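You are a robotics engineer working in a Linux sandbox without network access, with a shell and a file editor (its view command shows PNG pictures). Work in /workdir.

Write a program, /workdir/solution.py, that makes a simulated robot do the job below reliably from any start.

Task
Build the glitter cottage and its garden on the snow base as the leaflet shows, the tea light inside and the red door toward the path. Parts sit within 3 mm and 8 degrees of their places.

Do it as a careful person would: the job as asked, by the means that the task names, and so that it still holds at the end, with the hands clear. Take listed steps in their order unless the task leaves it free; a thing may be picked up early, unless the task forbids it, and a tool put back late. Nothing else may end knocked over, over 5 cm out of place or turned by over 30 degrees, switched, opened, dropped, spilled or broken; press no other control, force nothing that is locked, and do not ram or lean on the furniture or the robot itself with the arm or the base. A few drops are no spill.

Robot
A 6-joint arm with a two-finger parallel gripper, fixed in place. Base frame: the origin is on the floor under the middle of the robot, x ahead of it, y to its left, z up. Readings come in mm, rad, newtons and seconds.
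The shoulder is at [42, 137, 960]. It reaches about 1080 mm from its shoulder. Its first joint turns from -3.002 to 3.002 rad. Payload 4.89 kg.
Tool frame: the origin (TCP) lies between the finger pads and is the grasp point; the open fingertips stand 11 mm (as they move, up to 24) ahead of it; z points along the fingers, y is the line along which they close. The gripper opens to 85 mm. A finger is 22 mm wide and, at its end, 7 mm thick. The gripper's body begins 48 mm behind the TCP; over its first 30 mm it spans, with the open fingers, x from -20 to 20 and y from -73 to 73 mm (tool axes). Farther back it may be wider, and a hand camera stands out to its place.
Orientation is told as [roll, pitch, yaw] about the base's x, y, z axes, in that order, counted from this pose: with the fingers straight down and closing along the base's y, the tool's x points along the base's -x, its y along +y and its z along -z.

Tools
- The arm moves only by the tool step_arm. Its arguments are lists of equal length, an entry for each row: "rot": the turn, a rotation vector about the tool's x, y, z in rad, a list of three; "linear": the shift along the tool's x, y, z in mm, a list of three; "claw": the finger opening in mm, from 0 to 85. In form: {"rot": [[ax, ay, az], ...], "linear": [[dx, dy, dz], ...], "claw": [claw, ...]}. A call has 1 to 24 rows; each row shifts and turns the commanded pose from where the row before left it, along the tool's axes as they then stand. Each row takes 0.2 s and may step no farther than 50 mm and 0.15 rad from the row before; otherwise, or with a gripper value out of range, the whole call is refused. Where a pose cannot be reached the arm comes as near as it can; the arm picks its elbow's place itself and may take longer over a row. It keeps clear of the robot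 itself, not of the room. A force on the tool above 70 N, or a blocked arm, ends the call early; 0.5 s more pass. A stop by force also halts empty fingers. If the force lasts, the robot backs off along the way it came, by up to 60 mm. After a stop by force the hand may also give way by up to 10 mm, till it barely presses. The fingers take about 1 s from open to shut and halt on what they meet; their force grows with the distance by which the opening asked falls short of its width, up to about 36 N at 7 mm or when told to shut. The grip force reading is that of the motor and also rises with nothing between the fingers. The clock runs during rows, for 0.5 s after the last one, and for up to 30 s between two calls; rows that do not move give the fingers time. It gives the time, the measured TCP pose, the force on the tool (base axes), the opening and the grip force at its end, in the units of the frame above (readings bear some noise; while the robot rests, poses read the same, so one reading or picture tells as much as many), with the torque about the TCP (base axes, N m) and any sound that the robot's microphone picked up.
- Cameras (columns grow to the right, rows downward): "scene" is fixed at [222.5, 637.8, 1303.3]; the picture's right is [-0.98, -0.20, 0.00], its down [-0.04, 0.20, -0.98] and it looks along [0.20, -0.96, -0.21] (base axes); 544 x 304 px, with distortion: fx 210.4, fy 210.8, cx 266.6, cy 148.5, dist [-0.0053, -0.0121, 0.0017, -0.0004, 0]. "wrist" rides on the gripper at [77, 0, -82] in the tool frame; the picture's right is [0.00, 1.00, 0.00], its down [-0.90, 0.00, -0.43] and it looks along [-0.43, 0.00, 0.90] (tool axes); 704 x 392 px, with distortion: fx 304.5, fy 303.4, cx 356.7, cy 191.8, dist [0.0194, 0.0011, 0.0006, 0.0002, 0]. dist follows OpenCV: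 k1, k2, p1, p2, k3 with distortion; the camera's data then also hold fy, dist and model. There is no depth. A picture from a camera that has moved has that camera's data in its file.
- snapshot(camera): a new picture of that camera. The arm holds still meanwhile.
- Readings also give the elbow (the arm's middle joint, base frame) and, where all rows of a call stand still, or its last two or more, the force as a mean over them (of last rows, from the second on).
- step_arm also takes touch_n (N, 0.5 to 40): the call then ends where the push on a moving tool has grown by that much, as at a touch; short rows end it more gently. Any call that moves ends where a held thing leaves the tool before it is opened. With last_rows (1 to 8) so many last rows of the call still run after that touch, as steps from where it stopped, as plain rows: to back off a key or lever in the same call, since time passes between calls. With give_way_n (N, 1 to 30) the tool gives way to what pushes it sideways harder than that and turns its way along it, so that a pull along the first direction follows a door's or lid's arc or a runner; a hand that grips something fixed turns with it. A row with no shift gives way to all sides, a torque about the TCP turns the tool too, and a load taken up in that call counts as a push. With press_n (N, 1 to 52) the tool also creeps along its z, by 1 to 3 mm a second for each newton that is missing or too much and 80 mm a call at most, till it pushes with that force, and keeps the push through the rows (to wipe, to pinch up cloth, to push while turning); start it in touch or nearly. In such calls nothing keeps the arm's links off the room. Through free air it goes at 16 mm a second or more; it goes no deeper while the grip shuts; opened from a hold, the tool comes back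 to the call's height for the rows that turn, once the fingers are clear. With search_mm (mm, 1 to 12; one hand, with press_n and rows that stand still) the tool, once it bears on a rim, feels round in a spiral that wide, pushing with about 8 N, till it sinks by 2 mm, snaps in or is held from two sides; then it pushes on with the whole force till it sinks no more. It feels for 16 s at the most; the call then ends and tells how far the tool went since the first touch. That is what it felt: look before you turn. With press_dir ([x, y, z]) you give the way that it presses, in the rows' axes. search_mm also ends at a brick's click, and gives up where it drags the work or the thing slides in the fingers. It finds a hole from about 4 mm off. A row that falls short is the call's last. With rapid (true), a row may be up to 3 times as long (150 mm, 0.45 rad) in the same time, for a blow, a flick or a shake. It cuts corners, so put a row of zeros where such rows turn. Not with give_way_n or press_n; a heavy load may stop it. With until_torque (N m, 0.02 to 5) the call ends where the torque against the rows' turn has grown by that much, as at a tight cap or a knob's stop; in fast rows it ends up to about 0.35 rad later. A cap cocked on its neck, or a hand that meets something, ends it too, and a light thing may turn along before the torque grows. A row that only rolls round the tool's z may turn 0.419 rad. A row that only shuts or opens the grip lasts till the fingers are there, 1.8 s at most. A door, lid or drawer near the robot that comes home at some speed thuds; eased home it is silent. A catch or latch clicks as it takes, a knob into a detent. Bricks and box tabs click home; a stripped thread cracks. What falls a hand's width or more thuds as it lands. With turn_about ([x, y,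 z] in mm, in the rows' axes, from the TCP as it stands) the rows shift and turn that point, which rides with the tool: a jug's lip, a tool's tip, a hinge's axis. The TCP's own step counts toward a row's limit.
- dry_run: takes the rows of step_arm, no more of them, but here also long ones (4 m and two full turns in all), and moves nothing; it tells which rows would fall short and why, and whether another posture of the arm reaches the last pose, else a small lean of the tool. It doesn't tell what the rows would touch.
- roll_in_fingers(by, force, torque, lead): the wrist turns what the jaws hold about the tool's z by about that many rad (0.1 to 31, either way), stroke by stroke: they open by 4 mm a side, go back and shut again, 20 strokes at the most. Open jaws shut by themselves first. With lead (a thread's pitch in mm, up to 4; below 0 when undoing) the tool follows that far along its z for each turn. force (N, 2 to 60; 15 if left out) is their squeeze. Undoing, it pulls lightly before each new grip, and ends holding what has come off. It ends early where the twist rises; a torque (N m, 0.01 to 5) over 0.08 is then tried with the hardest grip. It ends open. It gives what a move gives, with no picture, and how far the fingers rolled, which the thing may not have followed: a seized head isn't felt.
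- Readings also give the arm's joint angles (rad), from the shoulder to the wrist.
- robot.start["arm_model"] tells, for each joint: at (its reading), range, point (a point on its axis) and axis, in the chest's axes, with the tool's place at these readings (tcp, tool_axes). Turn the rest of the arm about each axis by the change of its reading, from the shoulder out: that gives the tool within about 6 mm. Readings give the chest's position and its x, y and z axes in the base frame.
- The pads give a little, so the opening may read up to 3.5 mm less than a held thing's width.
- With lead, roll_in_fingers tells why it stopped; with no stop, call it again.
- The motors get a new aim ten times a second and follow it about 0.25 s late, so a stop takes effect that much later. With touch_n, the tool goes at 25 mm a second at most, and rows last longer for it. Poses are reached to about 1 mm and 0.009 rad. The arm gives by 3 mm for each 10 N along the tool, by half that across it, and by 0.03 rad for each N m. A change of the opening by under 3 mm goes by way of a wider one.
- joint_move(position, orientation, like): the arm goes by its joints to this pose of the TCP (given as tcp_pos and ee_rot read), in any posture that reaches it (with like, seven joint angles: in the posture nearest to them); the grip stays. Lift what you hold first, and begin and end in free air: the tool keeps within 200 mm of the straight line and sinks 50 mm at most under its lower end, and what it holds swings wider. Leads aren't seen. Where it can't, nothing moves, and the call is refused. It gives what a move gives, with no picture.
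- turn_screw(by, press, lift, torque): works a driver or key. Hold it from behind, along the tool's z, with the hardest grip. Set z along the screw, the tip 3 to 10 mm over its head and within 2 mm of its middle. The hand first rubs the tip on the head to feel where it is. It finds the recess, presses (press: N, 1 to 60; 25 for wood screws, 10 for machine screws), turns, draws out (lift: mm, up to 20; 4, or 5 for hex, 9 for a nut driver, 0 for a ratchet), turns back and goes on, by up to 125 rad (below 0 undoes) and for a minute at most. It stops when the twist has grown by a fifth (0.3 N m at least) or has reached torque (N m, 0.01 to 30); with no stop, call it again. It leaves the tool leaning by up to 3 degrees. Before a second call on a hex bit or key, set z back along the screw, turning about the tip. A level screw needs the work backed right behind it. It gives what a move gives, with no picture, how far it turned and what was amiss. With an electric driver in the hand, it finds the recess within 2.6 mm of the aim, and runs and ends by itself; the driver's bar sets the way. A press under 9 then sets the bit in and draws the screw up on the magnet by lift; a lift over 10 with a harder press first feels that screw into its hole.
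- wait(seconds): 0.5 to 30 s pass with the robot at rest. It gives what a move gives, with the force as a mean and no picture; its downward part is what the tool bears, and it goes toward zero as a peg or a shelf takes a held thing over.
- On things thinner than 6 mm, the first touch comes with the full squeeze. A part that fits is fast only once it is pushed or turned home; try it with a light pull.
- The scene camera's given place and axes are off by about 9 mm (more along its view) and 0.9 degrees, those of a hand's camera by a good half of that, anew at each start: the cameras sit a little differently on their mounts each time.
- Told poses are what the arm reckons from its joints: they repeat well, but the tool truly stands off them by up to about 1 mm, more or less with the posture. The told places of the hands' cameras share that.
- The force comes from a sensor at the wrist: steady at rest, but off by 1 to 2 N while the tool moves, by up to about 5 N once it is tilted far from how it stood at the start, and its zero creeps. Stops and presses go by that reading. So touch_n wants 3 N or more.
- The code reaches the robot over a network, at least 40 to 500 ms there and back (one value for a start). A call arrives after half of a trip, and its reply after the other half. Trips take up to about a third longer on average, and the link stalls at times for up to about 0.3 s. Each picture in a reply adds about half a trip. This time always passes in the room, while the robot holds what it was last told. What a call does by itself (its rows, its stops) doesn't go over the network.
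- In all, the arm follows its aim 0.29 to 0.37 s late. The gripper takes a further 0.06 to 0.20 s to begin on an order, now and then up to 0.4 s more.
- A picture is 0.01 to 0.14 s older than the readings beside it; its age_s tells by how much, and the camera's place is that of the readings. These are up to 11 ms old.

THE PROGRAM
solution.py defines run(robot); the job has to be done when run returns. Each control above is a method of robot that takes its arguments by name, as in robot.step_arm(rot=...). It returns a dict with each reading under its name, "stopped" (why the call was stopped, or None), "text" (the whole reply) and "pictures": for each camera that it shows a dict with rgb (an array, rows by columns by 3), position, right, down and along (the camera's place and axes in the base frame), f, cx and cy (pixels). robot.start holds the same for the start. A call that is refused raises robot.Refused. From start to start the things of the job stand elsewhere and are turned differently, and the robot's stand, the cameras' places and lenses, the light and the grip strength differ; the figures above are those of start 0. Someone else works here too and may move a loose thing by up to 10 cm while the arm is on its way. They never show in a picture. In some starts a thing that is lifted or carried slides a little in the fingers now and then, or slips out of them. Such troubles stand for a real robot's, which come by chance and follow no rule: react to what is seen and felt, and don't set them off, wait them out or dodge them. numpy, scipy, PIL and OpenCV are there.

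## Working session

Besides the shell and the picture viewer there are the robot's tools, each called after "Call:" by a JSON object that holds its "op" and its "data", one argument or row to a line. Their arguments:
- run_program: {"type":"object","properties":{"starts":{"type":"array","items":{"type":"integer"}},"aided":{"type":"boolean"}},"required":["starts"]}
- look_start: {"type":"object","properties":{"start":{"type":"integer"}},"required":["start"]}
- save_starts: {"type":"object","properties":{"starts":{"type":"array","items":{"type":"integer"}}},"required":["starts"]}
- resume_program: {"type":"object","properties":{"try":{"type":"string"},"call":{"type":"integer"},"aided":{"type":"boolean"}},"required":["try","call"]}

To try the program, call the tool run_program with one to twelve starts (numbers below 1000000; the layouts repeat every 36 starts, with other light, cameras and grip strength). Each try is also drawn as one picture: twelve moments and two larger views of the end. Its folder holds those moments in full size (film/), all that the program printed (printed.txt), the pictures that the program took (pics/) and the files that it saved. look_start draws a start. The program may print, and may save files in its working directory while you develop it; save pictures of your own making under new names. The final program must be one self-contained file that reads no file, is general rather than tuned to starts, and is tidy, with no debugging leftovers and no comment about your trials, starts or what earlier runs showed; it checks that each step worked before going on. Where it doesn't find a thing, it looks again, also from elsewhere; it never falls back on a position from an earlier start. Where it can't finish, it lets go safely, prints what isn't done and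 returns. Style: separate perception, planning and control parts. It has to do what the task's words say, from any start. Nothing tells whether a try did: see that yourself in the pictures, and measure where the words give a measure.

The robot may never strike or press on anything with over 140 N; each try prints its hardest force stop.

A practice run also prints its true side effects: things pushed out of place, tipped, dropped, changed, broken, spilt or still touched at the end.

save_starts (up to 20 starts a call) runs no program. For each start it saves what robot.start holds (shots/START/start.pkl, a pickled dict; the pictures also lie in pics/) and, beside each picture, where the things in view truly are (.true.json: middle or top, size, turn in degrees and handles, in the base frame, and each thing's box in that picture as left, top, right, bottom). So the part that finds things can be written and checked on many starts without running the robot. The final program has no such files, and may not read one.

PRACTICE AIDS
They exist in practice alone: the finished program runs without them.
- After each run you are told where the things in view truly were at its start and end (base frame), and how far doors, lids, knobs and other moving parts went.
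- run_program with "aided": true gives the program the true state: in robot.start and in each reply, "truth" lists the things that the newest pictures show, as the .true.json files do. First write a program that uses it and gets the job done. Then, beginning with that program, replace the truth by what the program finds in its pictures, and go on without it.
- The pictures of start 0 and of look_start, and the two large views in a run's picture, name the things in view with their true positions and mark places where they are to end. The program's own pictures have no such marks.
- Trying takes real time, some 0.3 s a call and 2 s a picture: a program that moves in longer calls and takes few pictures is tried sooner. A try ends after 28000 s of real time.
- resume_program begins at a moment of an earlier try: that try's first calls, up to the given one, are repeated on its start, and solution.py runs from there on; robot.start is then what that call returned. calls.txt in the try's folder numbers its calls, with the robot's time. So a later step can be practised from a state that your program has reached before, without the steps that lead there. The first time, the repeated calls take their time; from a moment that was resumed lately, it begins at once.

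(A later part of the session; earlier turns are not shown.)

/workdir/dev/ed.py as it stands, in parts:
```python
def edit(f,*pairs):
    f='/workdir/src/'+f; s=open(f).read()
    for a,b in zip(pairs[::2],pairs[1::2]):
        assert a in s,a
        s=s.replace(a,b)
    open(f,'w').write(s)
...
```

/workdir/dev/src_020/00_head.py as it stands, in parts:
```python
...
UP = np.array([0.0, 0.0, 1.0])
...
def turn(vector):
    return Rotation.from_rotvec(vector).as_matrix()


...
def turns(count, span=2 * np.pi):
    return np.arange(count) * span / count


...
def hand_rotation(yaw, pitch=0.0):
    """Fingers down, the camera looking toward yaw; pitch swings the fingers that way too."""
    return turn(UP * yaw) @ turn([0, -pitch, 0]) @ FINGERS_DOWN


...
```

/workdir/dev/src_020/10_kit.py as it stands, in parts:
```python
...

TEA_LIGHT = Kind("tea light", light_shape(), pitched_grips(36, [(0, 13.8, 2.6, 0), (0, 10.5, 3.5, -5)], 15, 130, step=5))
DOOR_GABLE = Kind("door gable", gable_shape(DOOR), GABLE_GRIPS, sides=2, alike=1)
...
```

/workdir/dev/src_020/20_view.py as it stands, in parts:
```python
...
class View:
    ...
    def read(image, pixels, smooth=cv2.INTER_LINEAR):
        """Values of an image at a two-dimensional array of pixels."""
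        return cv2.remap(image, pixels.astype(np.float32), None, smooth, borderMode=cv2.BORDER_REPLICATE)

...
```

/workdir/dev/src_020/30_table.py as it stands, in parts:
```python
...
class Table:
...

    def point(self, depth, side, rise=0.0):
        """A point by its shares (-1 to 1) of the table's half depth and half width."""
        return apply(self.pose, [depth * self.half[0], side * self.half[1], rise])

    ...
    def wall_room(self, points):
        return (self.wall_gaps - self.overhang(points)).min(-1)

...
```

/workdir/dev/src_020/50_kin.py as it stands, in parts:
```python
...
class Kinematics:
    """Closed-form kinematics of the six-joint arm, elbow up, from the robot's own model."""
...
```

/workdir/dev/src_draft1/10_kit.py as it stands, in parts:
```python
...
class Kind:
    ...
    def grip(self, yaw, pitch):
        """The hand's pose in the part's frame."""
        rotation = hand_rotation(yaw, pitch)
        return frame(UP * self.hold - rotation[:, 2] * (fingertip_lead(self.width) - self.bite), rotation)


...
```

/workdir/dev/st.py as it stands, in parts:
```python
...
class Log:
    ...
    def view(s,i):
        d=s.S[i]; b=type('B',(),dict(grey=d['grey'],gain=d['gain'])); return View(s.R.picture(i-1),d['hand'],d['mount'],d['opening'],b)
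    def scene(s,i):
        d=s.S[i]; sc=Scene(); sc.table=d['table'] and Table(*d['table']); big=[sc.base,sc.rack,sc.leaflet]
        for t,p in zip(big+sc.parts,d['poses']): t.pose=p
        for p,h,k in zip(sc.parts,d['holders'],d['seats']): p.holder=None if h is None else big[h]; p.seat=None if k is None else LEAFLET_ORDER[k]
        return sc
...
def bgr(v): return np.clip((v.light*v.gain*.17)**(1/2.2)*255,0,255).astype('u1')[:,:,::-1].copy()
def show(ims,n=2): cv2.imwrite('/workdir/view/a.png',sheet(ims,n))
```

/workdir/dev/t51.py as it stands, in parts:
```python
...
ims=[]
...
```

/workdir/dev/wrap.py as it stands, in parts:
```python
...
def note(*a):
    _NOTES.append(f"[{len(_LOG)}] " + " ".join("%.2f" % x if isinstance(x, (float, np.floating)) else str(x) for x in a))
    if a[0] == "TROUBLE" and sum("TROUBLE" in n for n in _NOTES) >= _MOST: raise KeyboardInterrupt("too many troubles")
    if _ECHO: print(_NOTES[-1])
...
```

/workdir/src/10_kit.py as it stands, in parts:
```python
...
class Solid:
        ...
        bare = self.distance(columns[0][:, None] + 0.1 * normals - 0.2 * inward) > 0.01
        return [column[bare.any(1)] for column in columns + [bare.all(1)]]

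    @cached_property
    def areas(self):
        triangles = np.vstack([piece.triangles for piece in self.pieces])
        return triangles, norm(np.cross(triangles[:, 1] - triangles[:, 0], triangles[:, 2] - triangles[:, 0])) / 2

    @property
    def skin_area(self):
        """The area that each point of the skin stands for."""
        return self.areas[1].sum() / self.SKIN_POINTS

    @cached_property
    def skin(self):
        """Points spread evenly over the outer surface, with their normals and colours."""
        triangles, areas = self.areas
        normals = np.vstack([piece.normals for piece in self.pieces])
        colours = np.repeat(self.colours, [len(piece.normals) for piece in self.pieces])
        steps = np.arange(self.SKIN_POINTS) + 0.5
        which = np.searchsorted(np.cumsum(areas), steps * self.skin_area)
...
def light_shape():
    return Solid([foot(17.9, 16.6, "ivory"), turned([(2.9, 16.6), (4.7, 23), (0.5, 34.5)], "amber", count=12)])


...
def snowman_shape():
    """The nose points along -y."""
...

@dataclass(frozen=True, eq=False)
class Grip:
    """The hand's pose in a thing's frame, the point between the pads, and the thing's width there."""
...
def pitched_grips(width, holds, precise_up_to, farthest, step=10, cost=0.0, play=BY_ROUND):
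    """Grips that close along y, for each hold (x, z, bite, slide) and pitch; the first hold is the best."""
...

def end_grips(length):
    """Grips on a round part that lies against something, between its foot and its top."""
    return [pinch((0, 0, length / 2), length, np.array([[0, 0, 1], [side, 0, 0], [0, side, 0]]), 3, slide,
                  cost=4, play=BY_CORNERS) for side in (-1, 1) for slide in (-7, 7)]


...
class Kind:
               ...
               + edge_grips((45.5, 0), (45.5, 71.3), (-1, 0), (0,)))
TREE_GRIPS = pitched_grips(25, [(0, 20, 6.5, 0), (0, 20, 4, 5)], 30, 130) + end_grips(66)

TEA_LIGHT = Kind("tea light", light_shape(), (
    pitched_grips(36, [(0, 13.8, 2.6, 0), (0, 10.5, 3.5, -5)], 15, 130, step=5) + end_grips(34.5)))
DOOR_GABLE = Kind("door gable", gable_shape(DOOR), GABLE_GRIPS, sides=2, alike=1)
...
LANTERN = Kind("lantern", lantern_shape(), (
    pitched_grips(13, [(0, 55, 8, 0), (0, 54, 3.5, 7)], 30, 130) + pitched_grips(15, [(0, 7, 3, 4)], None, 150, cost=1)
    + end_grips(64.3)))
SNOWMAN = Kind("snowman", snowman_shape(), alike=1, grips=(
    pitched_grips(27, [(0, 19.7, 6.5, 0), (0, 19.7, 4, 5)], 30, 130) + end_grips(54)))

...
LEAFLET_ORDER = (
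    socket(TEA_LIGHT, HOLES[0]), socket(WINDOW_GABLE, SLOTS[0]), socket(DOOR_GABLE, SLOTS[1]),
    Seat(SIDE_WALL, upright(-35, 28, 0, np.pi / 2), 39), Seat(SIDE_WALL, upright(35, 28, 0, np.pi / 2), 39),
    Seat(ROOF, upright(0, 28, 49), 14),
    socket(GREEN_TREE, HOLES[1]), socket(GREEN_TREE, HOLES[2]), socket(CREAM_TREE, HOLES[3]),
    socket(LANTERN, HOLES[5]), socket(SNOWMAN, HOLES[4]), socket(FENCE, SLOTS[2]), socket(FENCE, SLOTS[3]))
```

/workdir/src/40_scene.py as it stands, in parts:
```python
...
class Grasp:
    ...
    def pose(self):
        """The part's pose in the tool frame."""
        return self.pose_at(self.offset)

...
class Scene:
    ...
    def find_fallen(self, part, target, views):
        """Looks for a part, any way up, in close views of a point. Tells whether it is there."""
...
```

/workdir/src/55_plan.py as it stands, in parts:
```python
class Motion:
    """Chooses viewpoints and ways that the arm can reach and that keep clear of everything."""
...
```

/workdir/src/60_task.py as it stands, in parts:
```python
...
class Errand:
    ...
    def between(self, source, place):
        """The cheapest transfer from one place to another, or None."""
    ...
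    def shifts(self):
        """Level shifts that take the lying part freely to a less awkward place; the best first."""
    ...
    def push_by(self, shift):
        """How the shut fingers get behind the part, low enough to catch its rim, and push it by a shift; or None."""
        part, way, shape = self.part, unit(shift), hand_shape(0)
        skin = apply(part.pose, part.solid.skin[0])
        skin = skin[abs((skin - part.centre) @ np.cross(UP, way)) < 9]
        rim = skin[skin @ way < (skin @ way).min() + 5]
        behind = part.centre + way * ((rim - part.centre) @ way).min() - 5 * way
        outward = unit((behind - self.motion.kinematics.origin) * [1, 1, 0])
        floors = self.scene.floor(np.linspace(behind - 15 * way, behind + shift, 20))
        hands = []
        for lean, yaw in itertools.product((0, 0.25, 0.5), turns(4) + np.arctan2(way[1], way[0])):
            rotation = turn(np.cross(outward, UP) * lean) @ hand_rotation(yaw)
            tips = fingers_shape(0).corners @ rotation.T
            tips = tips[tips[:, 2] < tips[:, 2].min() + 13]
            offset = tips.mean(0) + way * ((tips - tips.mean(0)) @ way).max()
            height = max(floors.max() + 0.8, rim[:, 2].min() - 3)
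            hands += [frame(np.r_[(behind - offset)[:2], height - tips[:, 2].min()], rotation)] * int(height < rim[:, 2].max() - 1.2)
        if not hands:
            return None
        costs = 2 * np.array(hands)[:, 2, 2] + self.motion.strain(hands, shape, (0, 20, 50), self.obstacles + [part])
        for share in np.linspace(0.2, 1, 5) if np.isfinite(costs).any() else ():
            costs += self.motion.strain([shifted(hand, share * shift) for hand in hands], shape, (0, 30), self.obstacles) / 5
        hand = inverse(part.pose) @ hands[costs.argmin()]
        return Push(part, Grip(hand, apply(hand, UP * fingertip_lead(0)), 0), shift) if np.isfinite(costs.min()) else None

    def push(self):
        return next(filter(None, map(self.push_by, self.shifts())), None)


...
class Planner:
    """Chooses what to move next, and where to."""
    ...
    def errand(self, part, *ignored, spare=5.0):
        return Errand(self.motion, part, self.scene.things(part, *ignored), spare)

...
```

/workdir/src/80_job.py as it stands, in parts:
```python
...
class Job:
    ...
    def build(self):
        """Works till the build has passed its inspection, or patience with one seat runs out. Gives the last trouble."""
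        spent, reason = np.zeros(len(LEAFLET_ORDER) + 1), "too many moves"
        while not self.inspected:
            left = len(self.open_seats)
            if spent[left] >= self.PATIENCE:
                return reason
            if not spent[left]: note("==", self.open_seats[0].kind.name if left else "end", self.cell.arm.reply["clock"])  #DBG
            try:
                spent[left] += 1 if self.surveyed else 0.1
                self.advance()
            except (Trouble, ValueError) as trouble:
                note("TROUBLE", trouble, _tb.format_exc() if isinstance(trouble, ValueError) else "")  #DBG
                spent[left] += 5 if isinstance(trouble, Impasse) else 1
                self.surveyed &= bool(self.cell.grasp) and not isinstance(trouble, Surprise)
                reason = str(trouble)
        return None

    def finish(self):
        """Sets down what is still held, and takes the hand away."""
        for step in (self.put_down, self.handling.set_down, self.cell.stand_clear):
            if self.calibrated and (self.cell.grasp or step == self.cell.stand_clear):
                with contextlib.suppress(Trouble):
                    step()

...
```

```bash
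cd /workdir/dev && export OMP_NUM_THREADS=1 && cat > e.py <<'EOF'
from ed import *
between('10_kit.py', 'def end_grips(length):', '@dataclass(frozen=True, eq=False)\nclass Kind', '')
edit('10_kit.py', ' + end_grips(66)', '',
'''TEA_LIGHT = Kind("tea light", light_shape(), (
    pitched_grips(36, [(0, 13.8, 2.6, 0), (0, 10.5, 3.5, -5)], 15, 130, step=5) + end_grips(34.5)))''',
'''TEA_LIGHT = Kind("tea light", light_shape(), pitched_grips(36, [(0, 13.8, 2.6, 0), (0, 10.5, 3.5, -5)], 15, 130, step=5))''',
''', None, 150, cost=1)
    + end_grips(64.3)))''', ''', None, 150, cost=1)))''',
'''SNOWMAN = Kind("snowman", snowman_shape(), alike=1, grips=(
    pitched_grips(27, [(0, 19.7, 6.5, 0), (0, 19.7, 4, 5)], 30, 130) + end_grips(54)))''',
'''SNOWMAN = Kind("snowman", snowman_shape(), pitched_grips(27, [(0, 19.7, 6.5, 0), (0, 19.7, 4, 5)], 30, 130), alike=1)''')
edit('60_task.py', '''        for lean, yaw in itertools.product((0, 0.25, 0.5), turns(4) + np.arctan2(way[1], way[0])):
            rotation = turn(np.cross(outward, UP) * lean) @ hand_rotation(yaw)
''', '''        leans = [lean * outward for lean in (0, 0.25, 0.5)] + [0.6 * wall for wall in self.scene.table.to_walls]
        for lean, yaw in itertools.product(leans, turns(4) + np.arctan2(way[1], way[0])):
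            rotation = turn(np.cross(lean, UP)) @ hand_rotation(yaw)
''')
edit('30_table.py', '''    def point(self, depth''', '''    @property
    def to_walls(self):
        return [self.pose[:3, 0], self.walled_side * self.pose[:3, 1]]

    def point(self, depth''')
EOF
python e.py; cd ..; sh dev/build.sh; cd dev; cat > t58.py <<'EOF'
import st
from st import *
L=Log('021_start10'); V=[L.view(i) for i in (627,629,632)]; sc=L.scene(632); p=[q for q in sc.parts if q.kind is SNOWMAN][0]
print(sc.find_fallen(p,np.array([122.5,-876,754]),V))
M=Motion(Kinematics(L.R.start),sc); P=Planner(M); seat=[s for s in LEAFLET_ORDER if s.kind is SNOWMAN][0]
print(sc.table.wall_gaps, sc.table.wall_room(p.corners).min(), sc.table.to_walls, p.pose)
e=P.errand(p); S=e.shifts(); print(len(S), np.array(S[:8]))
d=e.push(); print(d and d.shift, d and (p.pose@d.grip.pose))
EOF
timeout 300 python t58.py 2>&1 | tail -30
```

```text
3066 solution.py
True
[-4.  8.] 0.19496947609138715 [array([ 0.71, -0.7 ,  0.  ]), array([-0.7 , -0.71, -0.  ])] [[   0.76   -0.4     0.52  108.92]
 [   0.42   -0.31   -0.85 -866.85]
 [   0.5     0.86   -0.07  765.94]
 [   0.      0.      0.      1.  ]]
95 [[113.14 113.14   0.  ]
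 [124.45 124.45   0.  ]
 [101.82 101.82   0.  ]
 [ 80.   138.56   0.  ]
 [135.76 135.76   0.  ]
 [ 72.   124.71   0.  ]
 [ 88.   152.42   0.  ]
 [138.56  80.     0.  ]]
[-67.88  67.88   0.  ] [[   0.71   -0.58   -0.4   163.68]
 [  -0.71   -0.58   -0.4  -910.75]
 [   0.      0.56   -0.83  777.58]
 [   0.      0.      0.      1.  ]]
```

```bash
cd /workdir/dev && export OMP_NUM_THREADS=1 && cat > e.py <<'EOF'
from ed import *
edit('80_job.py', '''            except (Trouble, ValueError) as trouble:
                note("TROUBLE", trouble, _tb.format_exc() if isinstance(trouble, ValueError) else "")  #DBG
''', '''            except Exception as trouble:    # also where a fit or a plan broke down: the answer is to look again
                note("TROUBLE", trouble, "" if isinstance(trouble, Trouble) else "BUG " + _tb.format_exc())  #DBG
''', '''                with contextlib.suppress(Trouble):
                    step()''', '''                with contextlib.suppress(Exception):
                    step()''')
EOF
python e.py; cd ..; sed -i 's/^_DROP = [0-9.]*/_DROP = 0.22/' dev/wrap.py; sh dev/build.sh; cat dev/brief.py dev/nt.sh
```

```text
3066 solution.py
import sys,re,glob
for d in sorted(glob.glob('/workdir/runs/'+sys.argv[1]+'*'),key=lambda d:int(d.split('start')[-1])):
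    print('#####',d.split('/')[-1]); line=''
    try: L=open(d+'/notes.txt').read().split('\n')
    except Exception as e: print(e); continue
    for l in L:
        m=re.match(r'\[(\d+)\]\s+(.*)',l)
        if not m: continue
        i,t=m.groups(); w=t.split()
        if w[0]=='==': line+=f' |{i} '+(''.join(x[0] for x in w[1:-1]).upper() if len(w)>3 else w[1][:2])+(' t'+w[-1] if w[1]=='end' else '')
        elif w[0]=='calibrated': line+=' cal '+w[1]
        elif w[0]=='plan' and w[1]=='slide': line+=' <slide '+' '.join(w[2:])+'>'
        elif w[0]=='plan':
            k=[j for j,x in enumerate(w) if re.match(r'[\d.]+$|inf',x)][0]
            line+=('' if w[-1]=='seat' else f' <stage {w[k-1]}>')+(f' p{float(w[k+1]):.0f}' if float(w[k+1])>1 else '')
        elif w[0]=='floor' and abs(float(w[1])+float(w[2]))>1.5: line+=' fl'+w[1]+'/'+w[2]
        elif w[0]=='JAM': line+=f' JAM@{i}'
        elif w[0]=='SLID': line+=f' SLID@{i}'
        elif w[0]=='TROUBLE' and 'was dropped' not in t: line+=f' TROUBLE@{i}({" ".join(w[1:])[:60].replace("the ","")})'
        elif w[0]=='odd' and float(w[1])>40: line+=f' odd@{i}:{float(w[1]):.0f}'
        elif w[0]=='!!' and 'as much as' not in t: line+=f' !!@{i} '+t[3:60]+'..'+t[-25:]
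        elif w[0]=='Traceback': line+=' TRACE@'+i
        elif w[0]=='DROP': line+=' DROP@'+i
        elif w[0]=='SKIP': line+=' SKIP@'+i
        elif w[0]=='fallen': line+=f' fallen@{i}(l{float(w[-2]):.0f} r{w[-1]})'
        elif w[0]=='refit' and float(w[-2])<0.5: line+=f' refit?@{i}:'+w[-2]
    print(line)
awk -F'[][]' -v a=$2 -v b=$3 '($2>=a && $2<=b)' ../runs/$1/notes.txt | grep -v -e loose -e settled -e 'as much' -e '] rack' -e shows -e hunted -e 'odd 0' -e '] base' -e '] leaflet' | sed 's/  */ /g' | cut -c1-130
```

Call:
{"op": "run_program", "data": {
  "starts": [2,13],
  "aided": true
}}

```text
start 2: the program ran to its end; ended at 2054 s after 752 calls; force stops 0; side effects: none; picture: runs/022_start2/film.png
truly, at the start (base frame, mm): snow base middle [779.0, 133.0, 757.0], turned -177.0 degrees; door gable middle [877.0, 339.0, 805.0], turned -93.0 degrees; window gable middle [924.0, 337.0, 805.0], turned -93.0 degrees; side wall middle [792.0, 344.0, 784.0], turned -93.0 degrees; picket fence middle [703.0, 349.0, 773.0], turned -93.0 degrees; side wall middle [836.0, 342.0, 784.0], turned -93.0 degrees; picket fence middle [747.0, 347.0, 773.0], turned -93.0 degrees; snowy roof middle [884.0, -187.0, 785.0], turned -16.0 degrees; battery tea light middle [820.0, -60.0, 767.0], turned -53.0 degrees; green brush tree middle [899.0, -82.0, 783.0], turned -2.0 degrees; green brush tree middle [764.0, -228.0, 783.0], turned -77.0 degrees; cream brush tree middle [741.0, -147.0, 783.0], turned -32.0 degrees; toy snowman middle [904.0, -20.0, 777.0], turned -16.0 degrees; toy lantern post middle [742.0, -78.0, 782.0], turned -67.0 degrees
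truly, at the end (base frame, mm): snow base middle [775.0, 137.0, 757.0], turned -176.0 degrees; door gable middle [877.0, 339.0, 805.0], turned -93.0 degrees; window gable middle [852.0, 168.0, 765.0], turned 20.0 degrees; side wall middle [791.0, 344.0, 784.0], turned -93.0 degrees; picket fence middle [704.0, 349.0, 773.0], turned -93.0 degrees; side wall middle [835.0, 342.0, 784.0], turned -93.0 degrees; picket fence middle [748.0, 346.0, 773.0], turned -93.0 degrees; snowy roof middle [884.0, -187.0, 785.0], turned -16.0 degrees; battery tea light middle [778.0, 109.0, 774.0], turned 151.0 degrees; green brush tree middle [899.0, -82.0, 783.0], turned -2.0 degrees; green brush tree middle [764.0, -228.0, 783.0], turned -77.0 degrees; cream brush tree middle [741.0, -147.0, 783.0], turned -32.0 degrees; toy snowman middle [904.0, -20.0, 777.0], turned -16.0 degrees; toy lantern post middle [742.0, -78.0, 782.0], turned -67.0 degrees; cottage leaflet middle [1064.0, 103.0, 883.0], turned -90.0 degrees
SKIP window gable the window gable slipped out of the fingers
SKIP green tree the arm finds no way to bring the green tree to its place
        ^^^^^^^^^^^^^^^^^^^^^^^^^^^^^^^^^^^^^^^^^^^^
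KeyboardInterrupt: too many troubles

cpu 462

start 13: the program ran to its end; ended at 1436 s after 586 calls; force stops 0; side effects: none; picture: runs/022_start13/film.png
truly, at the start (base frame, mm): snow base middle [762.0, 108.0, 757.0], turned 88.0 degrees; door gable middle [835.0, 341.0, 805.0], turned -93.0 degrees; window gable middle [883.0, 339.0, 805.0], turned -93.0 degrees; side wall middle [751.0, 346.0, 784.0], turned -93.0 degrees; picket fence middle [662.0, 350.0, 773.0], turned -93.0 degrees; side wall middle [795.0, 343.0, 784.0], turned -93.0 degrees; picket fence middle [706.0, 348.0, 773.0], turned -93.0 degrees; snowy roof middle [947.0, -206.0, 785.0], turned 161.0 degrees; battery tea light middle [719.0, -219.0, 767.0], turned -99.0 degrees; green brush tree middle [719.0, -133.0, 783.0], turned -79.0 degrees; green brush tree middle [686.0, -48.0, 783.0], turned -80.0 degrees; cream brush tree middle [646.0, -208.0, 783.0], turned -150.0 degrees; toy snowman middle [810.0, -58.0, 777.0], turned -90.0 degrees; toy lantern post middle [767.0, -36.0, 782.0], turned -115.0 degrees; slotted drying rack middle [772.0, 345.0, 758.0], turned -93.0 degrees
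truly, at the end (base frame, mm): snow base middle [763.0, 110.0, 757.0], turned 87.0 degrees; window gable middle [705.0, 113.0, 804.0], turned 87.0 degrees; side wall middle [733.0, 77.0, 793.0], turned 177.0 degrees; picket fence middle [828.0, 49.0, 772.0], turned 88.0 degrees; side wall middle [736.0, 146.0, 793.0], turned -2.0 degrees; picket fence middle [833.0, 165.0, 772.0], turned 87.0 degrees; snowy roof middle [736.0, 111.0, 847.0], turned 88.0 degrees; green brush tree middle [717.0, 198.0, 790.0], turned -18.0 degrees; green brush tree middle [709.0, 27.0, 790.0], turned 42.0 degrees; cream brush tree middle [782.0, 34.0, 790.0], turned 17.0 degrees; toy snowman middle [786.0, 189.0, 784.0], turned 88.0 degrees; toy lantern post middle [801.0, 78.0, 789.0], turned -78.0 degrees; cottage leaflet middle [1009.0, 90.0, 883.0], turned -90.0 degrees; slotted drying rack middle [771.0, 345.0, 758.0], turned -93.0 degrees
cpu 129
```

```bash
cd /workdir/dev; python brief.py 022 | cut -c1-5000; grep -n -e push ../runs/022_start*/notes.txt | cut -c1-160
```

```text
##### 022_start2
 |0 TL cal 0.98 |52 WG p20 !!@64 stopped in row 24: the held thing left the tool; the comm..now the measured one None TROUBLE@64(window gable slipped out of fingers) fallen@80(l98 r1.70) <stage [> p80 fallen@107(l98 r1.72) <stage gable> p90 !!@119 stopped in row 5: the held thing left the tool; the comma..now the measured one None TROUBLE@119(window gable slipped out of fingers) fallen@137(l99 r1.70) <stage gable> p94 !!@147 stopped in row 3: the held thing left the tool; the comma..now the measured one None TROUBLE@150(fingers did not close on window gable) <stage gable> p94 !!@168 stopped in row 3: the held thing left the tool; the comma..now the measured one None TROUBLE@171(fingers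 did not close on window gable) <stage gable> p90 TROUBLE@190(fingers did not close on window gable) <stage gable> p90 <stage gable> p94 !!@222 stopped in row 3: the held thing left the tool; the comma..now the measured one None TROUBLE@225(fingers did not close on window gable) <stage gable> p94 !!@242 stopped in row 3: the held thing left the tool; the comma..now the measured one None TROUBLE@242(window gable slipped out of fingers) fallen@258(l90 r1.86) <stage gable> p94 <stage gable> p98 !!@290 stopped in row 4: the held thing left the tool; the comma..now the measured one None TROUBLE@290(window gable slipped out of fingers) fallen@306(l90 r1.78) <stage gable> p98 !!@319 stopped in row 4: the held thing left the tool; the comma..now the measured one None TROUBLE@319(window gable slipped out of fingers) fallen@335(l90 r1.80) <stage gable> p98 !!@345 stopped in row 3: the held thing left the tool; the comma..now the measured one None !!@348 stopped in row 4: the held thing left the tool; the comma..now the measured one None TROUBLE@348(window gable slipped out of fingers) fallen@364(l90 r1.78) <stage gable> p99 !!@376 stopped in row 4: the held thing left the tool; the comma..now the measured one None TROUBLE@376(window gable slipped out of fingers) fallen@392(l90 r1.80) <stage gable> p99 !!@404 stopped in row 4: the held thing left the tool; the comma..now the measured one None TROUBLE@404(window gable slipped out of fingers) fallen@420(l90 r1.80) <stage gable> p99 !!@433 stopped in row 4: the held thing left the tool; the comma..now the measured one None TROUBLE@433(window gable slipped out of fingers) SKIP@433 |433 GT fallen@449(l89 r1.11) <stage gable> p90 refit?@452:0.42 TROUBLE@452(window gable is not where it was) fallen@467(l90 r1.81) <stage gable> p99 !!@479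 stopped in row 4: the held thing left the tool; the comma..now the measured one None TROUBLE@479(window gable slipped out of fingers) fallen@497(l90 r1.75) <stage gable> p90 !!@507 stopped in row 15: the held thing left the tool; the comm..now the measured one None TROUBLE@507(window gable slipped out of fingers) fallen@522(l90 r1.86) <stage gable> p90 !!@531 stopped in row 3: the held thing left the tool; the comma..now the measured one None TROUBLE@533(fingers did not close on window gable) <stage gable> p90 !!@553 stopped in row 6: the held thing left the tool; the comma..now the measured one None TROUBLE@553(window gable slipped out of fingers) fallen@570(l90 r1.87) <stage gable> p90 !!@578 stopped in row 3: the held thing left the tool; the comma..now the measured one None TROUBLE@580(fingers did not close on window gable) TROUBLE@589(arm finds no way to bring green tree to its place) <stage gable> p90 !!@607 stopped in row 16: the held thing left the tool; the comm..now the measured one None TROUBLE@607(window gable slipped out of fingers) fallen@624(l90 r1.79) <stage gable> p99 !!@635 stopped in row 4: the held thing left the tool; the comma..now the measured one None TROUBLE@635(window gable slipped out of fingers) fallen@653(l90 r1.83) <stage gable> p99 !!@666 stopped in row 4: the held thing left the tool; the comma..now the measured one None TROUBLE@666(window gable slipped out of fingers) fallen@683(l90 r1.84) <stage gable> p99 !!@694 stopped in row 3: the held thing left the tool; the comma..now the measured one None TROUBLE@694(window gable slipped out of fingers) fallen@712(l90 r1.87) TROUBLE@712(arm finds no way to bring green tree to its place) SKIP@712 |712 GT TROUBLE@720(arm finds no way to bring green tree to its place) TROUBLE@728(arm finds no way to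 bring green tree to its place) TROUBLE@736(arm finds no way to bring green tree to its place) TROUBLE@744(arm finds no way to bring green tree to its place) TROUBLE@752(arm finds no way to bring green tree to its place) TRACE@752
##### 022_start13
../runs/022_start13/notes.txt:331:[327]   plan push [-80.   0.   0.]
../runs/022_start13/notes.txt:336:[335]   pushed False [-84.7   0.7  -0.1] [ 0.3 -0.3 -0.8]
../runs/022_start13/notes.txt:520:[515]   plan push None
../runs/022_start2/notes.txt:84:[80]   plan push [ 0. 80.  0.]
../runs/022_start2/notes.txt:87:[87]   pushed False [ 0.9 84.3 -0.7] [ 0.  -1.2  0.2]Traceback (most recent call last):
  File "/workdir/dev/brief.py", line 15, in <module>
    line+=('' if w[-1]=='seat' else f' <stage {w[k-1]}>')+(f' p{float(w[k+1]):.0f}' if float(w[k+1])>1 else '')
                                                                                       ~~~~~^^^^^^^^
ValueError: could not convert string to float: '0.]'
```

```bash
cd /workdir/dev && sed -i "s/^        elif w\[0\]=='plan':/        elif w[0]=='plan' and w[1]=='push': line+=' <push '+' '.join(w[2:])+'>'\n        elif w[0]=='plan':/; s/line+=f' !!@{i} '+t\[3:60\]+'..'+t\[-25:\]/line+=f' !!@{i} '+('left' if 'left the tool' in t else t[3:60]+'..'+t[-25:])/" brief.py; python brief.py 022_start13; sh nt.sh 022_start2 52 345 | cut -c1-120 | grep -v -e seed -e odd | head -120
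```

```text
##### 022_start13
 |0 TL cal 0.98 p15 DROP@39 fallen@57(l0 r1.02) |57 WG |85 DG |130 SW DROP@140 |187 SW |216 ro p20 |236 GT p10 DROP@248 fallen@265(l0 r1.17) fallen@272(l0 r1.18) p10 |296 GT p10 DROP@308 fallen@327(l89 r1.29) <push [-80. 0. 0.]> fallen@355(l90 r1.26) <stage tree> p30 p10 |397 CT p20 |421 la p10 |459 sn |487 fe DROP@497 fallen@515(l0 r1.19) <push None> |544 fe |574 en t1391.20
[52] refit snow base (0.33 -0.26 0.13 | -1 -1 1) 0.98 499.56
[52] refit tea light (-0.01 0.09 -0.76 | -6 -0 -0) 0.99 53.77
[52] seated (-0.01 0.09 -0.76 | -6 -0 -0)
[52] == window gable 115.30
[52] plan window gable 1.45 20.00 3 seat
[56] refit rack (-0.08 0.95 0.15 | -2 4 2) 0.92 384.14
[56] refit window gable (-0.42 0.46 0.11 | 8 4 -4) 0.70 132.16
[59] refit window gable (-0.09 -0.03 0.21 | -0 2 2) 0.79 293.14
[60] gripped 2.60 29.60 [-0.15 -0.42 0.31] (-0.30 -0.01 0.62 | 2 2 -2)
[61] held [ 0.2 -0.11 -0.59 0.68 -4.47 -1.01] 0.92
[63] rim [0. 0. 0.] 0.00
[63] held [ 0.16 -0.02 -0.48 0.63 -3.65 -4.7 ] 0.95
[63] refit rack (0.02 0.40 -0.16 | 1 -1 1) 0.95 340.43
[64] !! stopped in row 24: the held thing left the tool; the commanded pose is now the measured one None
[64] TROUBLE the window gable slipped out of the fingers 
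[80] fallen window gable [921.38 77.21 759.34] 97.69 1.70
[80] plan push [ 0. 80. 0.]
[83] refit window gable (-0.28 -0.02 0.11 | -0 1 -1) 0.80 106.65
[87] pushed False [ 0.9 84.3 -0.7] [ 0. -1.2 0.2]
[107] fallen window gable [921.25 157.1 758.75] 98.09 1.72
[107] plan window gable 4.54 90.00 71.30 [829.34 51.19 764.69]
[110] refit window gable (-0.11 -0.47 -0.46 | -1 1 0) 0.97 242.27
[114] refit window gable (0.11 -0.01 0.02 | 1 -0 1) 0.98 493.75
[115] gripped 71.30 11.90 [ 0.5 -0.38 0.9 ] (0.40 -0.42 -0.64 | -0 -7 1)
[116] held [-0.09 0.13 0.5 13.27 11.49 3.14] 0.98
[118] kept 0.98 slid 0.97 0.07
[118] held [-0.08 0.1 0.44 12.95 10.43 3.3 ] 0.97
[119] !! stopped in row 5: the held thing left the tool; the commanded pose is now the measured one None
[119] TROUBLE the window gable slipped out of the fingers 
[137] fallen window gable [923.04 155.81 758.43] 98.58 1.70
[137] plan window gable 4.53 93.79 72.37 [882.31 144.86 764.77]
[140] refit window gable (-0.19 -0.24 -0.20 | -1 1 -1) 0.91 228.79
[146] refit window gable (0.05 0.12 0.13 | -1 0 -2) 0.92 487.04
[147] !! stopped in row 3: the held thing left the tool; the commanded pose is now the measured one None
[148] gripped 67.30 3.30 [ 0.15 -0.51 1.87] (0.11 -0.82 -2.37 | -2 3 1)
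[150] TROUBLE the fingers did not close on the window gable 
[159] plan window gable 4.35 93.79 72.37 [882.35 144.92 764.55]
[162] refit window gable (2.47 0.32 1.45 | -0 -7 6) 0.87 197.12
[167] refit window gable (0.15 -0.15 -0.21 | -0 0 1) 0.91 372.07
[168] !! stopped in row 3: the held thing left the tool; the commanded pose is now the measured one None
[169] gripped 67.70 4.10 [-0.07 -0.98 2.3 ] (-0.04 -0.44 -2.38 | 3 5 -3)
[171] TROUBLE the fingers did not close on the window gable 
[179] plan window gable 4.70 90.00 71.30 [832.73 48.74 764.5 ]
[182] refit window gable (0.30 -0.17 0.69 | -5 25 1) 0.96 207.69
[186] refit window gable (-0.04 0.08 -0.09 | 1 1 1) 0.96 446.14
[188] gripped 63.70 6.00 [ 2.77 -1.56 5.31] (-0.30 0.70 -2.69 | 4 3 3)
[190] TROUBLE the fingers did not close on the window gable 
[199] plan window gable 4.69 90.00 71.30 [833.79 48.06 765.1 ]
[201] refit window gable (1.12 -0.42 -2.65 | 2 -42 1) 0.94 206.17
[204] refit window gable (0.07 -0.05 0.04 | 1 -1 -0) 0.89 381.85
[205] gripped 71.30 12.00 [ 0.41 -0.52 0.59] (-0.03 0.06 -0.01 | -0 -3 -8)
[206] held [ 0.27 -0.03 -0.26 -4.14 2.38 9.2 ] 0.85
[208] kept 0.82 slid 0.82 0.07
[208] held [ 0.3 -0.04 -0.26 -3.82 2.29 9.17] 0.82
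[210] kept 0.88 slid 0.89 0.17
[210] held [ 0.15 -0.03 -0.13 -4.23 1.71 9.98] 0.89
[215] refit window gable (0.12 -0.13 0.54 | -0 3 2) 0.92 195.03
[215] seated (0.12 -0.13 0.54 | -0 3 2)
[215] plan window gable 4.43 93.79 72.37 [882.93 145.83 765.1 ]
[218] refit window gable (-0.03 -0.33 0.12 | -1 -1 1) 0.94 220.54
[221] refit window gable (0.18 0.08 -0.25 | 3 -0 1) 0.95 478.48
[222] !! stopped in row 3: the held thing left the tool; the commanded pose is now the measured one None
[223] gripped 64.70 5.40 [-0.8 -3.09 6.07] (0.55 -0.11 -3.24 | -8 -3 4)
[225] TROUBLE the fingers did not close on the window gable 
[233] plan window gable 4.71 93.79 72.37 [882.89 145.77 764.95]
[236] refit window gable (-0.30 -0.21 3.83 | -3 26 -1) 0.93 191.65
[239] refit window gable (-0.18 0.18 -0.13 | 1 1 -0) 0.95 367.99
[240] gripped 71.90 12.60 [ 0.69 -0.95 0.35] (0.18 0.23 0.12 | 2 0 2)
[241] held [-0.11 -0.24 -0.36 -6.67 -3.51 -0.03] 0.98
[242] !! stopped in row 3: the held thing left the tool; the commanded pose is now the measured one None
[242] TROUBLE the window gable slipped out of the fingers 
[258] fallen window gable [861.2 95.7 764.84] 89.89 1.86
[258] plan window gable 4.58 93.79 72.37 [884.03 147.68 765.13]
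[261] refit window gable (-0.04 -0.22 0.14 | -1 -1 0) 0.88 203.97
[265] refit window gable (0.14 -0.15 0.02 | 0 0 1) 0.93 376.16
[266] gripped 71.90 9.20 [ 0.57 -0.83 0.47] (-0.01 -0.10 0.18 | -1 1 0)
[267] held [ 0.02 -0.17 -0.44 0.8 -3.17 -4.22] 0.99
[269] kept 0.92 slid 0.93 0.46
[269] held [-0.15 -0.02 -0.11 3.18 -3.56 -4.14] 0.92
[273] kept 0.94 slid 0.94 0.46
[273] held [ 0.13 -0.06 -0.47 3.12 2.19 -3.41] 0.94
[278] refit window gable (-0.49 0.06 -0.20 | 2 4 -2) 0.92 204.18
[278] seated (-0.49 0.06 -0.20 | 2 4 -2)
[278] plan window gable 7.24 97.86 72.37 [924.11 387.68 801.31]
[281] refit window gable (0.19 -0.24 -0.26 | -1 -3 3) 0.93 204.83
[284] floor 3.80 -3.86 True [ 0.1 -0.9 1.3]
[286] refit window gable (-0.07 -0.10 0.06 | -1 0 -1) 0.94 451.01
[288] gripped 70.00 17.50 [ 0.06 -2.47 2.8 ] (0.52 0.62 -2.09 | 2 -1 -3)
[289] held [ 0.53 -1.13 2.09 -36.08 9.85 7.78] 0.92
[290] !! stopped in row 4: the held thing left the tool; the commanded pose is now the measured one None
[290] TROUBLE the window gable slipped out of the fingers 
[306] fallen window gable [839.81 175.31 764.95] 89.92 1.78
[306] plan window gable 7.56 97.86 72.37 [924.83 387.61 800.51]
[309] refit window gable (-0.57 0.33 -0.09 | -1 1 -4) 0.91 205.55
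[313] floor 4.21 -3.30 True [ 0.1 -0.9 1.6]
[315] refit window gable (0.08 0.12 0.04 | 0 -0 4) 0.93 451.23
[317] gripped 70.30 17.80 [ 0.73 -1.85 2.83] (1.06 -0.24 -0.70 | 11 8 4)
[318] held [ -0.55 -0.8 1.18 -23.18 -7.13 1.87] 0.95
[319] !! stopped in row 4: the held thing left the tool; the commanded pose is now the measured one None
[319] TROUBLE the window gable slipped out of the fingers 
[335] fallen window gable [838.62 178.21 765.02] 89.96 1.80
[335] plan window gable 6.99 97.86 72.37 [924.73 387.88 801.11]
[338] refit window gable (-0.22 0.20 -0.00 | -0 2 -1) 0.95 204.76
[342] floor 4.16 -3.95 True [ 0.4 -0.9 1. ]
[344] refit window gable (-0.15 -0.12 0.06 | -1 -0 1) 0.93 450.38
[345] !! stopped in row 3: the held thing left the tool; the commanded pose is now the measured one None
```

View /workdir/runs/022_start2/film.png

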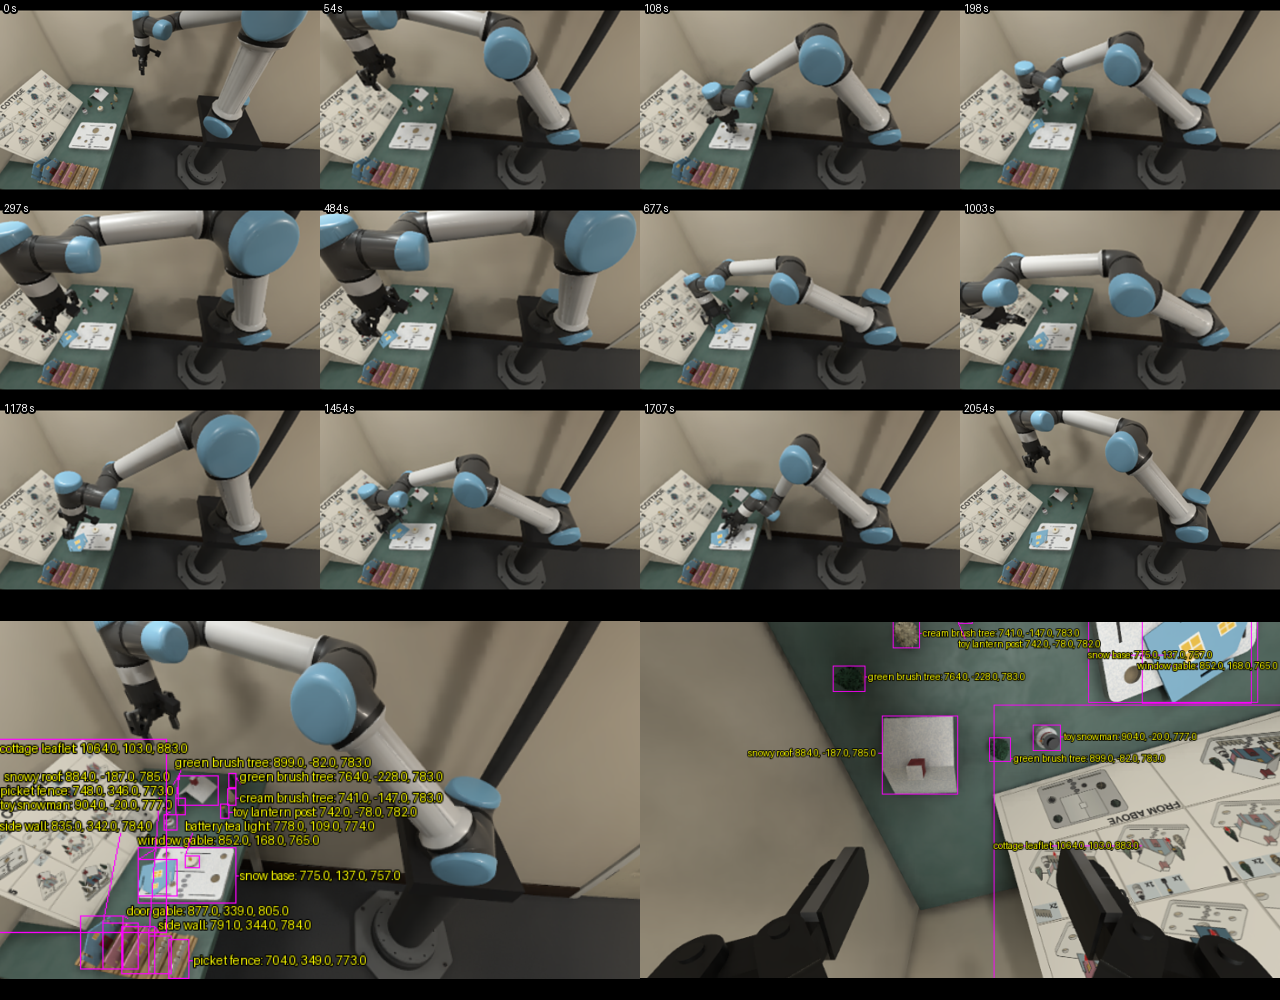

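```bash
cd /workdir/dev && cat > eg.py <<'EOF'
import sys,re,glob
for d in sorted(glob.glob('/workdir/runs/0[12]*')):
    try: L=open(d+'/notes.txt').read().split('\n')
    except Exception: continue
    cur=None
    for l in L+['[0] plan end']:
        m=re.match(r'\[(\d+)\]\s+(.*)',l)
        if not m: continue
        i,t=m.groups(); w=t.split()
        if w[0]=='plan':
            if cur: print(cur); cur=None
            k=[j for j,x in enumerate(w) if re.match(r'[\d.]+$|inf',x)]
            if w[1] in sys.argv[1:] and len(k)>2 and float(w[k[2]])>30: cur=f"{d[-11:].strip('/s')} {i} {w[1]} p{w[k[1]]} w{w[k[2]]} z{w[-1]}"
        elif cur:
            if w[0]=='gripped': cur+=' G'+w[1]+'/'+w[2]
            if w[0]=='floor': cur+=' fl'+w[1]+'/'+w[2]
            if w[0]=='TROUBLE': cur+=f' T@{i} '+' '.join(w[-4:]); print(cur); cur=None
            elif w[0]=='seated': cur+=' OK'; print(cur); cur=None
EOF
python eg.py window door; python eg.py side fence
```

```text
019_start3 116 window p99.12 w72.37 z802.13] G70.40/3.60 T@126 on the window gable
019_start3 134 window p97.86 w72.37 z802.54] G70.10/2.50 T@142 on the window gable
019_start3 178 window p99.12 w72.37 z802.35] G70.10/2.10 T@186 on the window gable
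019_start3 220 window p97.86 w72.37 z802.03] G70.40/2.80 T@230 on the window gable
019_start3 267 window p99.12 w72.37 z802.51] G70.40/3.50 T@277 on the window gable
019_start3 313 window p97.86 w72.37 z802.23] G70.40/2.90 T@322 on the window gable
019_start3 359 window p99.12 w72.37 z801.83] G70.70/3.20 T@368 on the window gable
019_start3 376 window p97.86 w72.37 z802.32] G70.70/3.10 T@386 on the window gable
019_start3 423 window p99.12 w72.37 z802.23] G70.40/3.10 T@431 on the window gable
019_start3 467 window p97.86 w72.37 z802.26] G70.10/1.40 T@475 on the window gable
019_start3 511 window p99.12 w72.37 z802.43] G70.70/3.00 T@520 on the window gable
019_start3 559 window p97.86 w72.37 z802.57] G70.40/2.90 T@567 on the window gable
019_start3 606 window p99.12 w72.37 z801.92] G70.40/3.30 T@614 on the window gable
019_start3 622 window p97.86 w72.37 z802.61] G70.40/3.70 T@630 on the window gable
019_start3 667 window p99.12 w72.37 z802.19] G70.40/3.30 T@676 on the window gable
019_start3 713 window p97.86 w72.37 z801.76] G69.80/1.40 T@722 on the window gable
019_start3 760 window p99.12 w72.37 z802.57] G70.70/3.30 T@769 on the window gable
019_start3 809 window p97.86 w72.37 z802.34] G70.40/2.90 T@817 on the window gable
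019_start3 857 window p99.12 w72.37 z801.96] G70.10/2.30 T@867 on the window gable
019_start3 906 window p97.86 w72.37 z802.37] G70.40/2.40 T@915 on the window gable
019_start3 951 window p99.12 w72.37 z801.76] G70.70/4.10 T@961 out of the fingers
019_start3 1010 window p99.12 w72.37 z] G69.80/1.00 T@1020 on the window gable
019_start3 1059 window p97.86 w72.37 z802.48] G70.70/3.60 T@1067 on the window gable
019_start3 1107 window p99.12 w72.37 z801.72] G70.70/3.20 T@1117 on the window gable
019_start3 1158 window p97.86 w72.37 z801.56] G69.10/0.20 T@1167 on the window gable
019_start3 1175 window p99.12 w72.37 z802.18] T@1177 not where it was
019_start3 1207 window p99.12 w72.37 z802.07] G70.40/2.30 T@1217 on the window gable
019_start3 1226 window p97.86 w72.37 z801.96] G70.10/2.90 T@1235 on the window gable
019_start3 1244 window p99.12 w72.37 z] G70.40/1.80 T@1253 on the window gable
022_start2 107 window p90.00 w71.30 z764.69] G71.30/11.90 T@119 out of the fingers
022_start2 137 window p93.79 w72.37 z764.77] G67.30/3.30 T@150 on the window gable
022_start2 159 window p93.79 w72.37 z764.55] G67.70/4.10 T@171 on the window gable
022_start2 179 window p90.00 w71.30 z] G63.70/6.00 T@190 on the window gable
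022_start2 199 window p90.00 w71.30 z] G71.30/12.00 OK
022_start2 215 window p93.79 w72.37 z] G64.70/5.40 T@225 on the window gable
022_start2 233 window p93.79 w72.37 z764.95] G71.90/12.60 T@242 out of the fingers
022_start2 258 window p93.79 w72.37 z765.13] G71.90/9.20 OK
022_start2 278 window p97.86 w72.37 z801.31] fl3.80/-3.86 G70.00/17.50 T@290 out of the fingers
022_start2 306 window p97.86 w72.37 z800.51] fl4.21/-3.30 G70.30/17.80 T@319 out of the fingers
022_start2 335 window p97.86 w72.37 z801.11] fl4.16/-3.95 G69.60/13.70 T@348 out of the fingers
022_start2 364 window p99.12 w72.37 z800.84] fl3.51/-2.63 G70.30/18.20 T@376 out of the fingers
022_start2 392 window p99.12 w72.37 z800.73] fl3.52/-3.08 G71.00/19.20 T@404 out of the fingers
022_start2 420 window p99.12 w72.37 z800.94] fl3.37/-3.14 G70.00/17.40 T@433 out of the fingers
022_start2 449 window p90.00 w71.30 z764.58] T@452 not where it was
022_start2 467 window p99.12 w72.37 z800.89] fl3.42/-3.45 G70.00/16.90 T@479 out of the fingers
022_start2 497 window p90.00 w71.30 z764.53] G71.30/12.30 T@507 out of the fingers
022_start2 522 window p90.00 w71.30 z764.81] G65.30/0.00 T@533 on the window gable
022_start2 541 window p90.00 w71.30 z764.92] fl18.89/-18.81 G71.30/12.80 T@553 out of the fingers
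022_start2 570 window p90.00 w71.30 z764.47] G65.70/0.50 T@580 on the window gable
022_start2 597 window p90.00 w71.30 z764.98] G71.30/12.70 T@607 out of the fingers
022_start2 624 window p99.12 w72.37 z801.01] fl3.48/-2.87 G71.60/10.60 T@635 out of the fingers
022_start2 653 window p99.12 w72.37 z801.25] fl3.47/-3.03 G71.00/18.80 T@666 out of the fingers
022_start2 683 window p99.12 w72.37 z] fl3.38/-3.54 G71.30/8.20 T@694 out of the fingers
019_start35 227 side p55.00 w80.00 z755.39] fl2.49/-1.66 G80.20/15.60 OK
019_start6 243 side p90.00 w80.00 z] G80.10/7.00 OK
019_start6 259 side p45.00 w80.00 z756.95] fl1.95/-2.27 G80.10/6.60 OK
021_start10 997 fence p45.00 w70.00 z757.47] G69.90/13.50 OK
```

```bash
cd /workdir/dev; cat calls.py | head -30; ls ../runs/022_start2/pics | sed -n '1,200p' | tr '\n' ' ' | cut -c1-900; python calls.py 022_start2 284 291; python calls.py 022_start2 113 120; python -c "import mujoco" 2>&1 | tail -1
```

```text
import sys,pickle,glob,numpy as np
np.set_printoptions(precision=1,suppress=True,linewidth=200)
d=sorted(glob.glob('/workdir/runs/'+sys.argv[1]+'*'),key=len)[0]; st,log=pickle.load(open(d+'/log.pkl','rb'))
for i in range(int(sys.argv[2])-1,min(len(log),int(sys.argv[3]))):
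    n,k,r=log[i]
    if n=='snapshot': print(i+1,'pic'); continue
    print(i+1,len(k.get('claw',[])),'t',r['clock'],np.array(r['tcp_pos']),np.degrees(r['ee_rot']),'F',np.array(r.get('mean force',r['contact_force'])),'op',r['opening'],r['finger_force'],(r['stopped'] or '')[:50], [l for l in r['text'].split('\n') if 'sound' in l.lower() or 'heard' in l.lower()])
000_scene.json 000_scene.png 000_wrist.json 000_wrist.png 002_wrist.json 002_wrist.png 005_wrist.json 005_wrist.png 007_wrist.json 007_wrist.png 011_wrist.json 011_wrist.png 014_wrist.json 014_wrist.png 018_wrist.json 018_wrist.png 022_wrist.json 022_wrist.png 025_wrist.json 025_wrist.png 029_wrist.json 029_wrist.png 032_wrist.json 032_wrist.png 034_wrist.json 034_wrist.png 037_wrist.json 037_wrist.png 040_wrist.json 040_wrist.png 043_wrist.json 043_wrist.png 046_wrist.json 046_wrist.png 048_wrist.json 048_wrist.png 052_wrist.json 052_wrist.png 054_wrist.json 054_wrist.png 059_wrist.json 059_wrist.png 067_wrist.json 067_wrist.png 072_wrist.json 072_wrist.png 075_wrist.json 075_wrist.png 078_wrist.json 078_wrist.png 080_wrist.json 080_wrist.png 084_wrist.json 084_wrist.png 087_wrist.json 087_wrist.png 089_wrist.json 089_wrist.png 091_wrist.json 091_wrist.png 095_wrist.json 095_wrist.png 0
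284 18 t 724.4 [836.5 133.4 779. ] [   0.1   44.9 -108. ] F [ 0.1 -0.9  1.3] op 84.8 0.6 stopped in row 18: the force on the tool changed b []
285 4 t 726.0 [836.4 133.3 782.7] [   0.3   44.9 -107.9] F [ 0.3 -1.  -0.4] op 84.8 0.1  []
286 pic
287 3 t 728.2 [836.4 133.2 783.1] [   0.2   44.9 -107.9] F [ 0.5 -1.3  0.5] op 71.3 5.1  []
288 3 t 729.8 [836.7 132.2 784.6] [   0.   45. -108.] F [ 0.1 -2.5  2.8] op 70.0 17.5  []
289 pic
290 6 t 731.4 [836.2 133.5 788.8] [   0.    44.9 -108. ] F [ 0.3 -1.   0.1] op 69.6 0.4 stopped in row 4: the held thing left the tool; th []
291 24 t 737.0 [ 729.6  231.3 1038.2] [ 12.9   3.8 -35.4] F [ 0.6 -0.9 -0.6] op 66.0 0.1  []
113 7 t 285.0 [885.  131.3 781. ] [  -8.1   -7.6 -127.7] F [ 0.2 -0.6  0.8] op 85.1 0.0  []
114 pic
115 3 t 287.3 [885.  131.3 781.4] [  -8.1   -7.5 -127.7] F [ 0.5 -0.4  0.9] op 71.3 11.9  []
116 pic
117 6 t 289.6 [885.  130.2 803.4] [  -8.1   -7.6 -127.7] F [ 0.2 -0.4 -0.4] op 71.3 12.2  []
118 pic
119 19 t 291.6 [885.4 124.6 809.9] [  -8.1   -6.7 -120.6] F [ 0.2  0.1 -0.4] op 66.3 0.0 stopped in row 5: the held thing left the tool; th []
120 24 t 297.3 [ 725.5  252.6 1073.1] [  0.4  -4.9 -17.4] F [ 0.4 -0.8  0.1] op 67.7 0.0  []
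```

```bash
cd /workdir/dev && cat t31.py | head -30; sed -n 1,60p st.py; cat ../runs/022_start2/calls.txt | sed -n '284,292p' | cut -c1-150
```

```text
from st import *
L=Log(sys.argv[1]); ims=[]
for i in map(int,sys.argv[2:]):
    v=L.view(i); sc=L.scene(i); h=L.held(i,sc)
    items=[(t,sc.things()) for t in sc.things() if isinstance(t,Part)]
    ims.append(overlay(globals(),v,items,k=1)); cv2.putText(ims[-1],str(i),(5,20),0,.7,(0,0,255),2)
    print(i,[(t['name'],t['centre'],t.get('tilt')) for t in L.truth(i) if 'gable' in t['name']])
show(ims)
"""rebuilds the scene, view and grasp at a logged picture"""
from common import *
from replay import Replay
load("0","1","2","3","4","5","6")
ECHO=False
def note(*a):
    if ECHO: print(*["%.2f"%x if isinstance(x,(float,np.floating)) else x for x in a])
def off(a,b):
    s=as_six(inverse(a)@b); return "(%.2f %.2f %.2f | %.0f %.0f %.0f)"%(*s[:3],*(1000*s[3:]))
class Log:
    def __init__(s,run): s.R=Replay(run); s.S=pickle.load(open(s.R.dir+'/states.pkl','rb')); s.run=run
    def truth(s,i):
        T=s.R.log[i-1][2].get('truth') or []; return T['things'] if isinstance(T,dict) else T
    def view(s,i):
        d=s.S[i]; b=type('B',(),dict(grey=d['grey'],gain=d['gain'])); return View(s.R.picture(i-1),d['hand'],d['mount'],d['opening'],b)
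    def scene(s,i):
        d=s.S[i]; sc=Scene(); sc.table=d['table'] and Table(*d['table']); big=[sc.base,sc.rack,sc.leaflet]
        for t,p in zip(big+sc.parts,d['poses']): t.pose=p
        for p,h,k in zip(sc.parts,d['holders'],d['seats']): p.holder=None if h is None else big[h]; p.seat=None if k is None else LEAFLET_ORDER[k]
        return sc
    def held(s,i,sc):
        d=s.S[i]['grasp']; return d and (sc.parts[d['part']],Grip(**d['grip']),d['pose'])
def bgr(v): return np.clip((v.light*v.gain*.17)**(1/2.2)*255,0,255).astype('u1')[:,:,::-1].copy()
def show(ims,n=2): cv2.imwrite('/workdir/view/a.png',sheet(ims,n))
284 724.4 s step_arm
285 726.0 s step_arm
286 726.2 s snapshot
287 728.2 s step_arm
288 729.8 s step_arm
289 729.9 s snapshot
290 731.4 s step_arm
291 737.0 s step_arm
292 740.0 s step_arm
```

```bash
cd /workdir/dev && cat > t59.py <<'EOF'
from st import *
L=Log(sys.argv[1]); ims=[]
for i in map(int,sys.argv[2:]):
    v=L.view(i); im=bgr(v); cv2.putText(im,str(i),(5,20),0,.7,(0,0,255),2); ims.append(im)
show(ims)
EOF
timeout 100 python t59.py 022_start2 286 289 116 118
```

```text
(no output)
```

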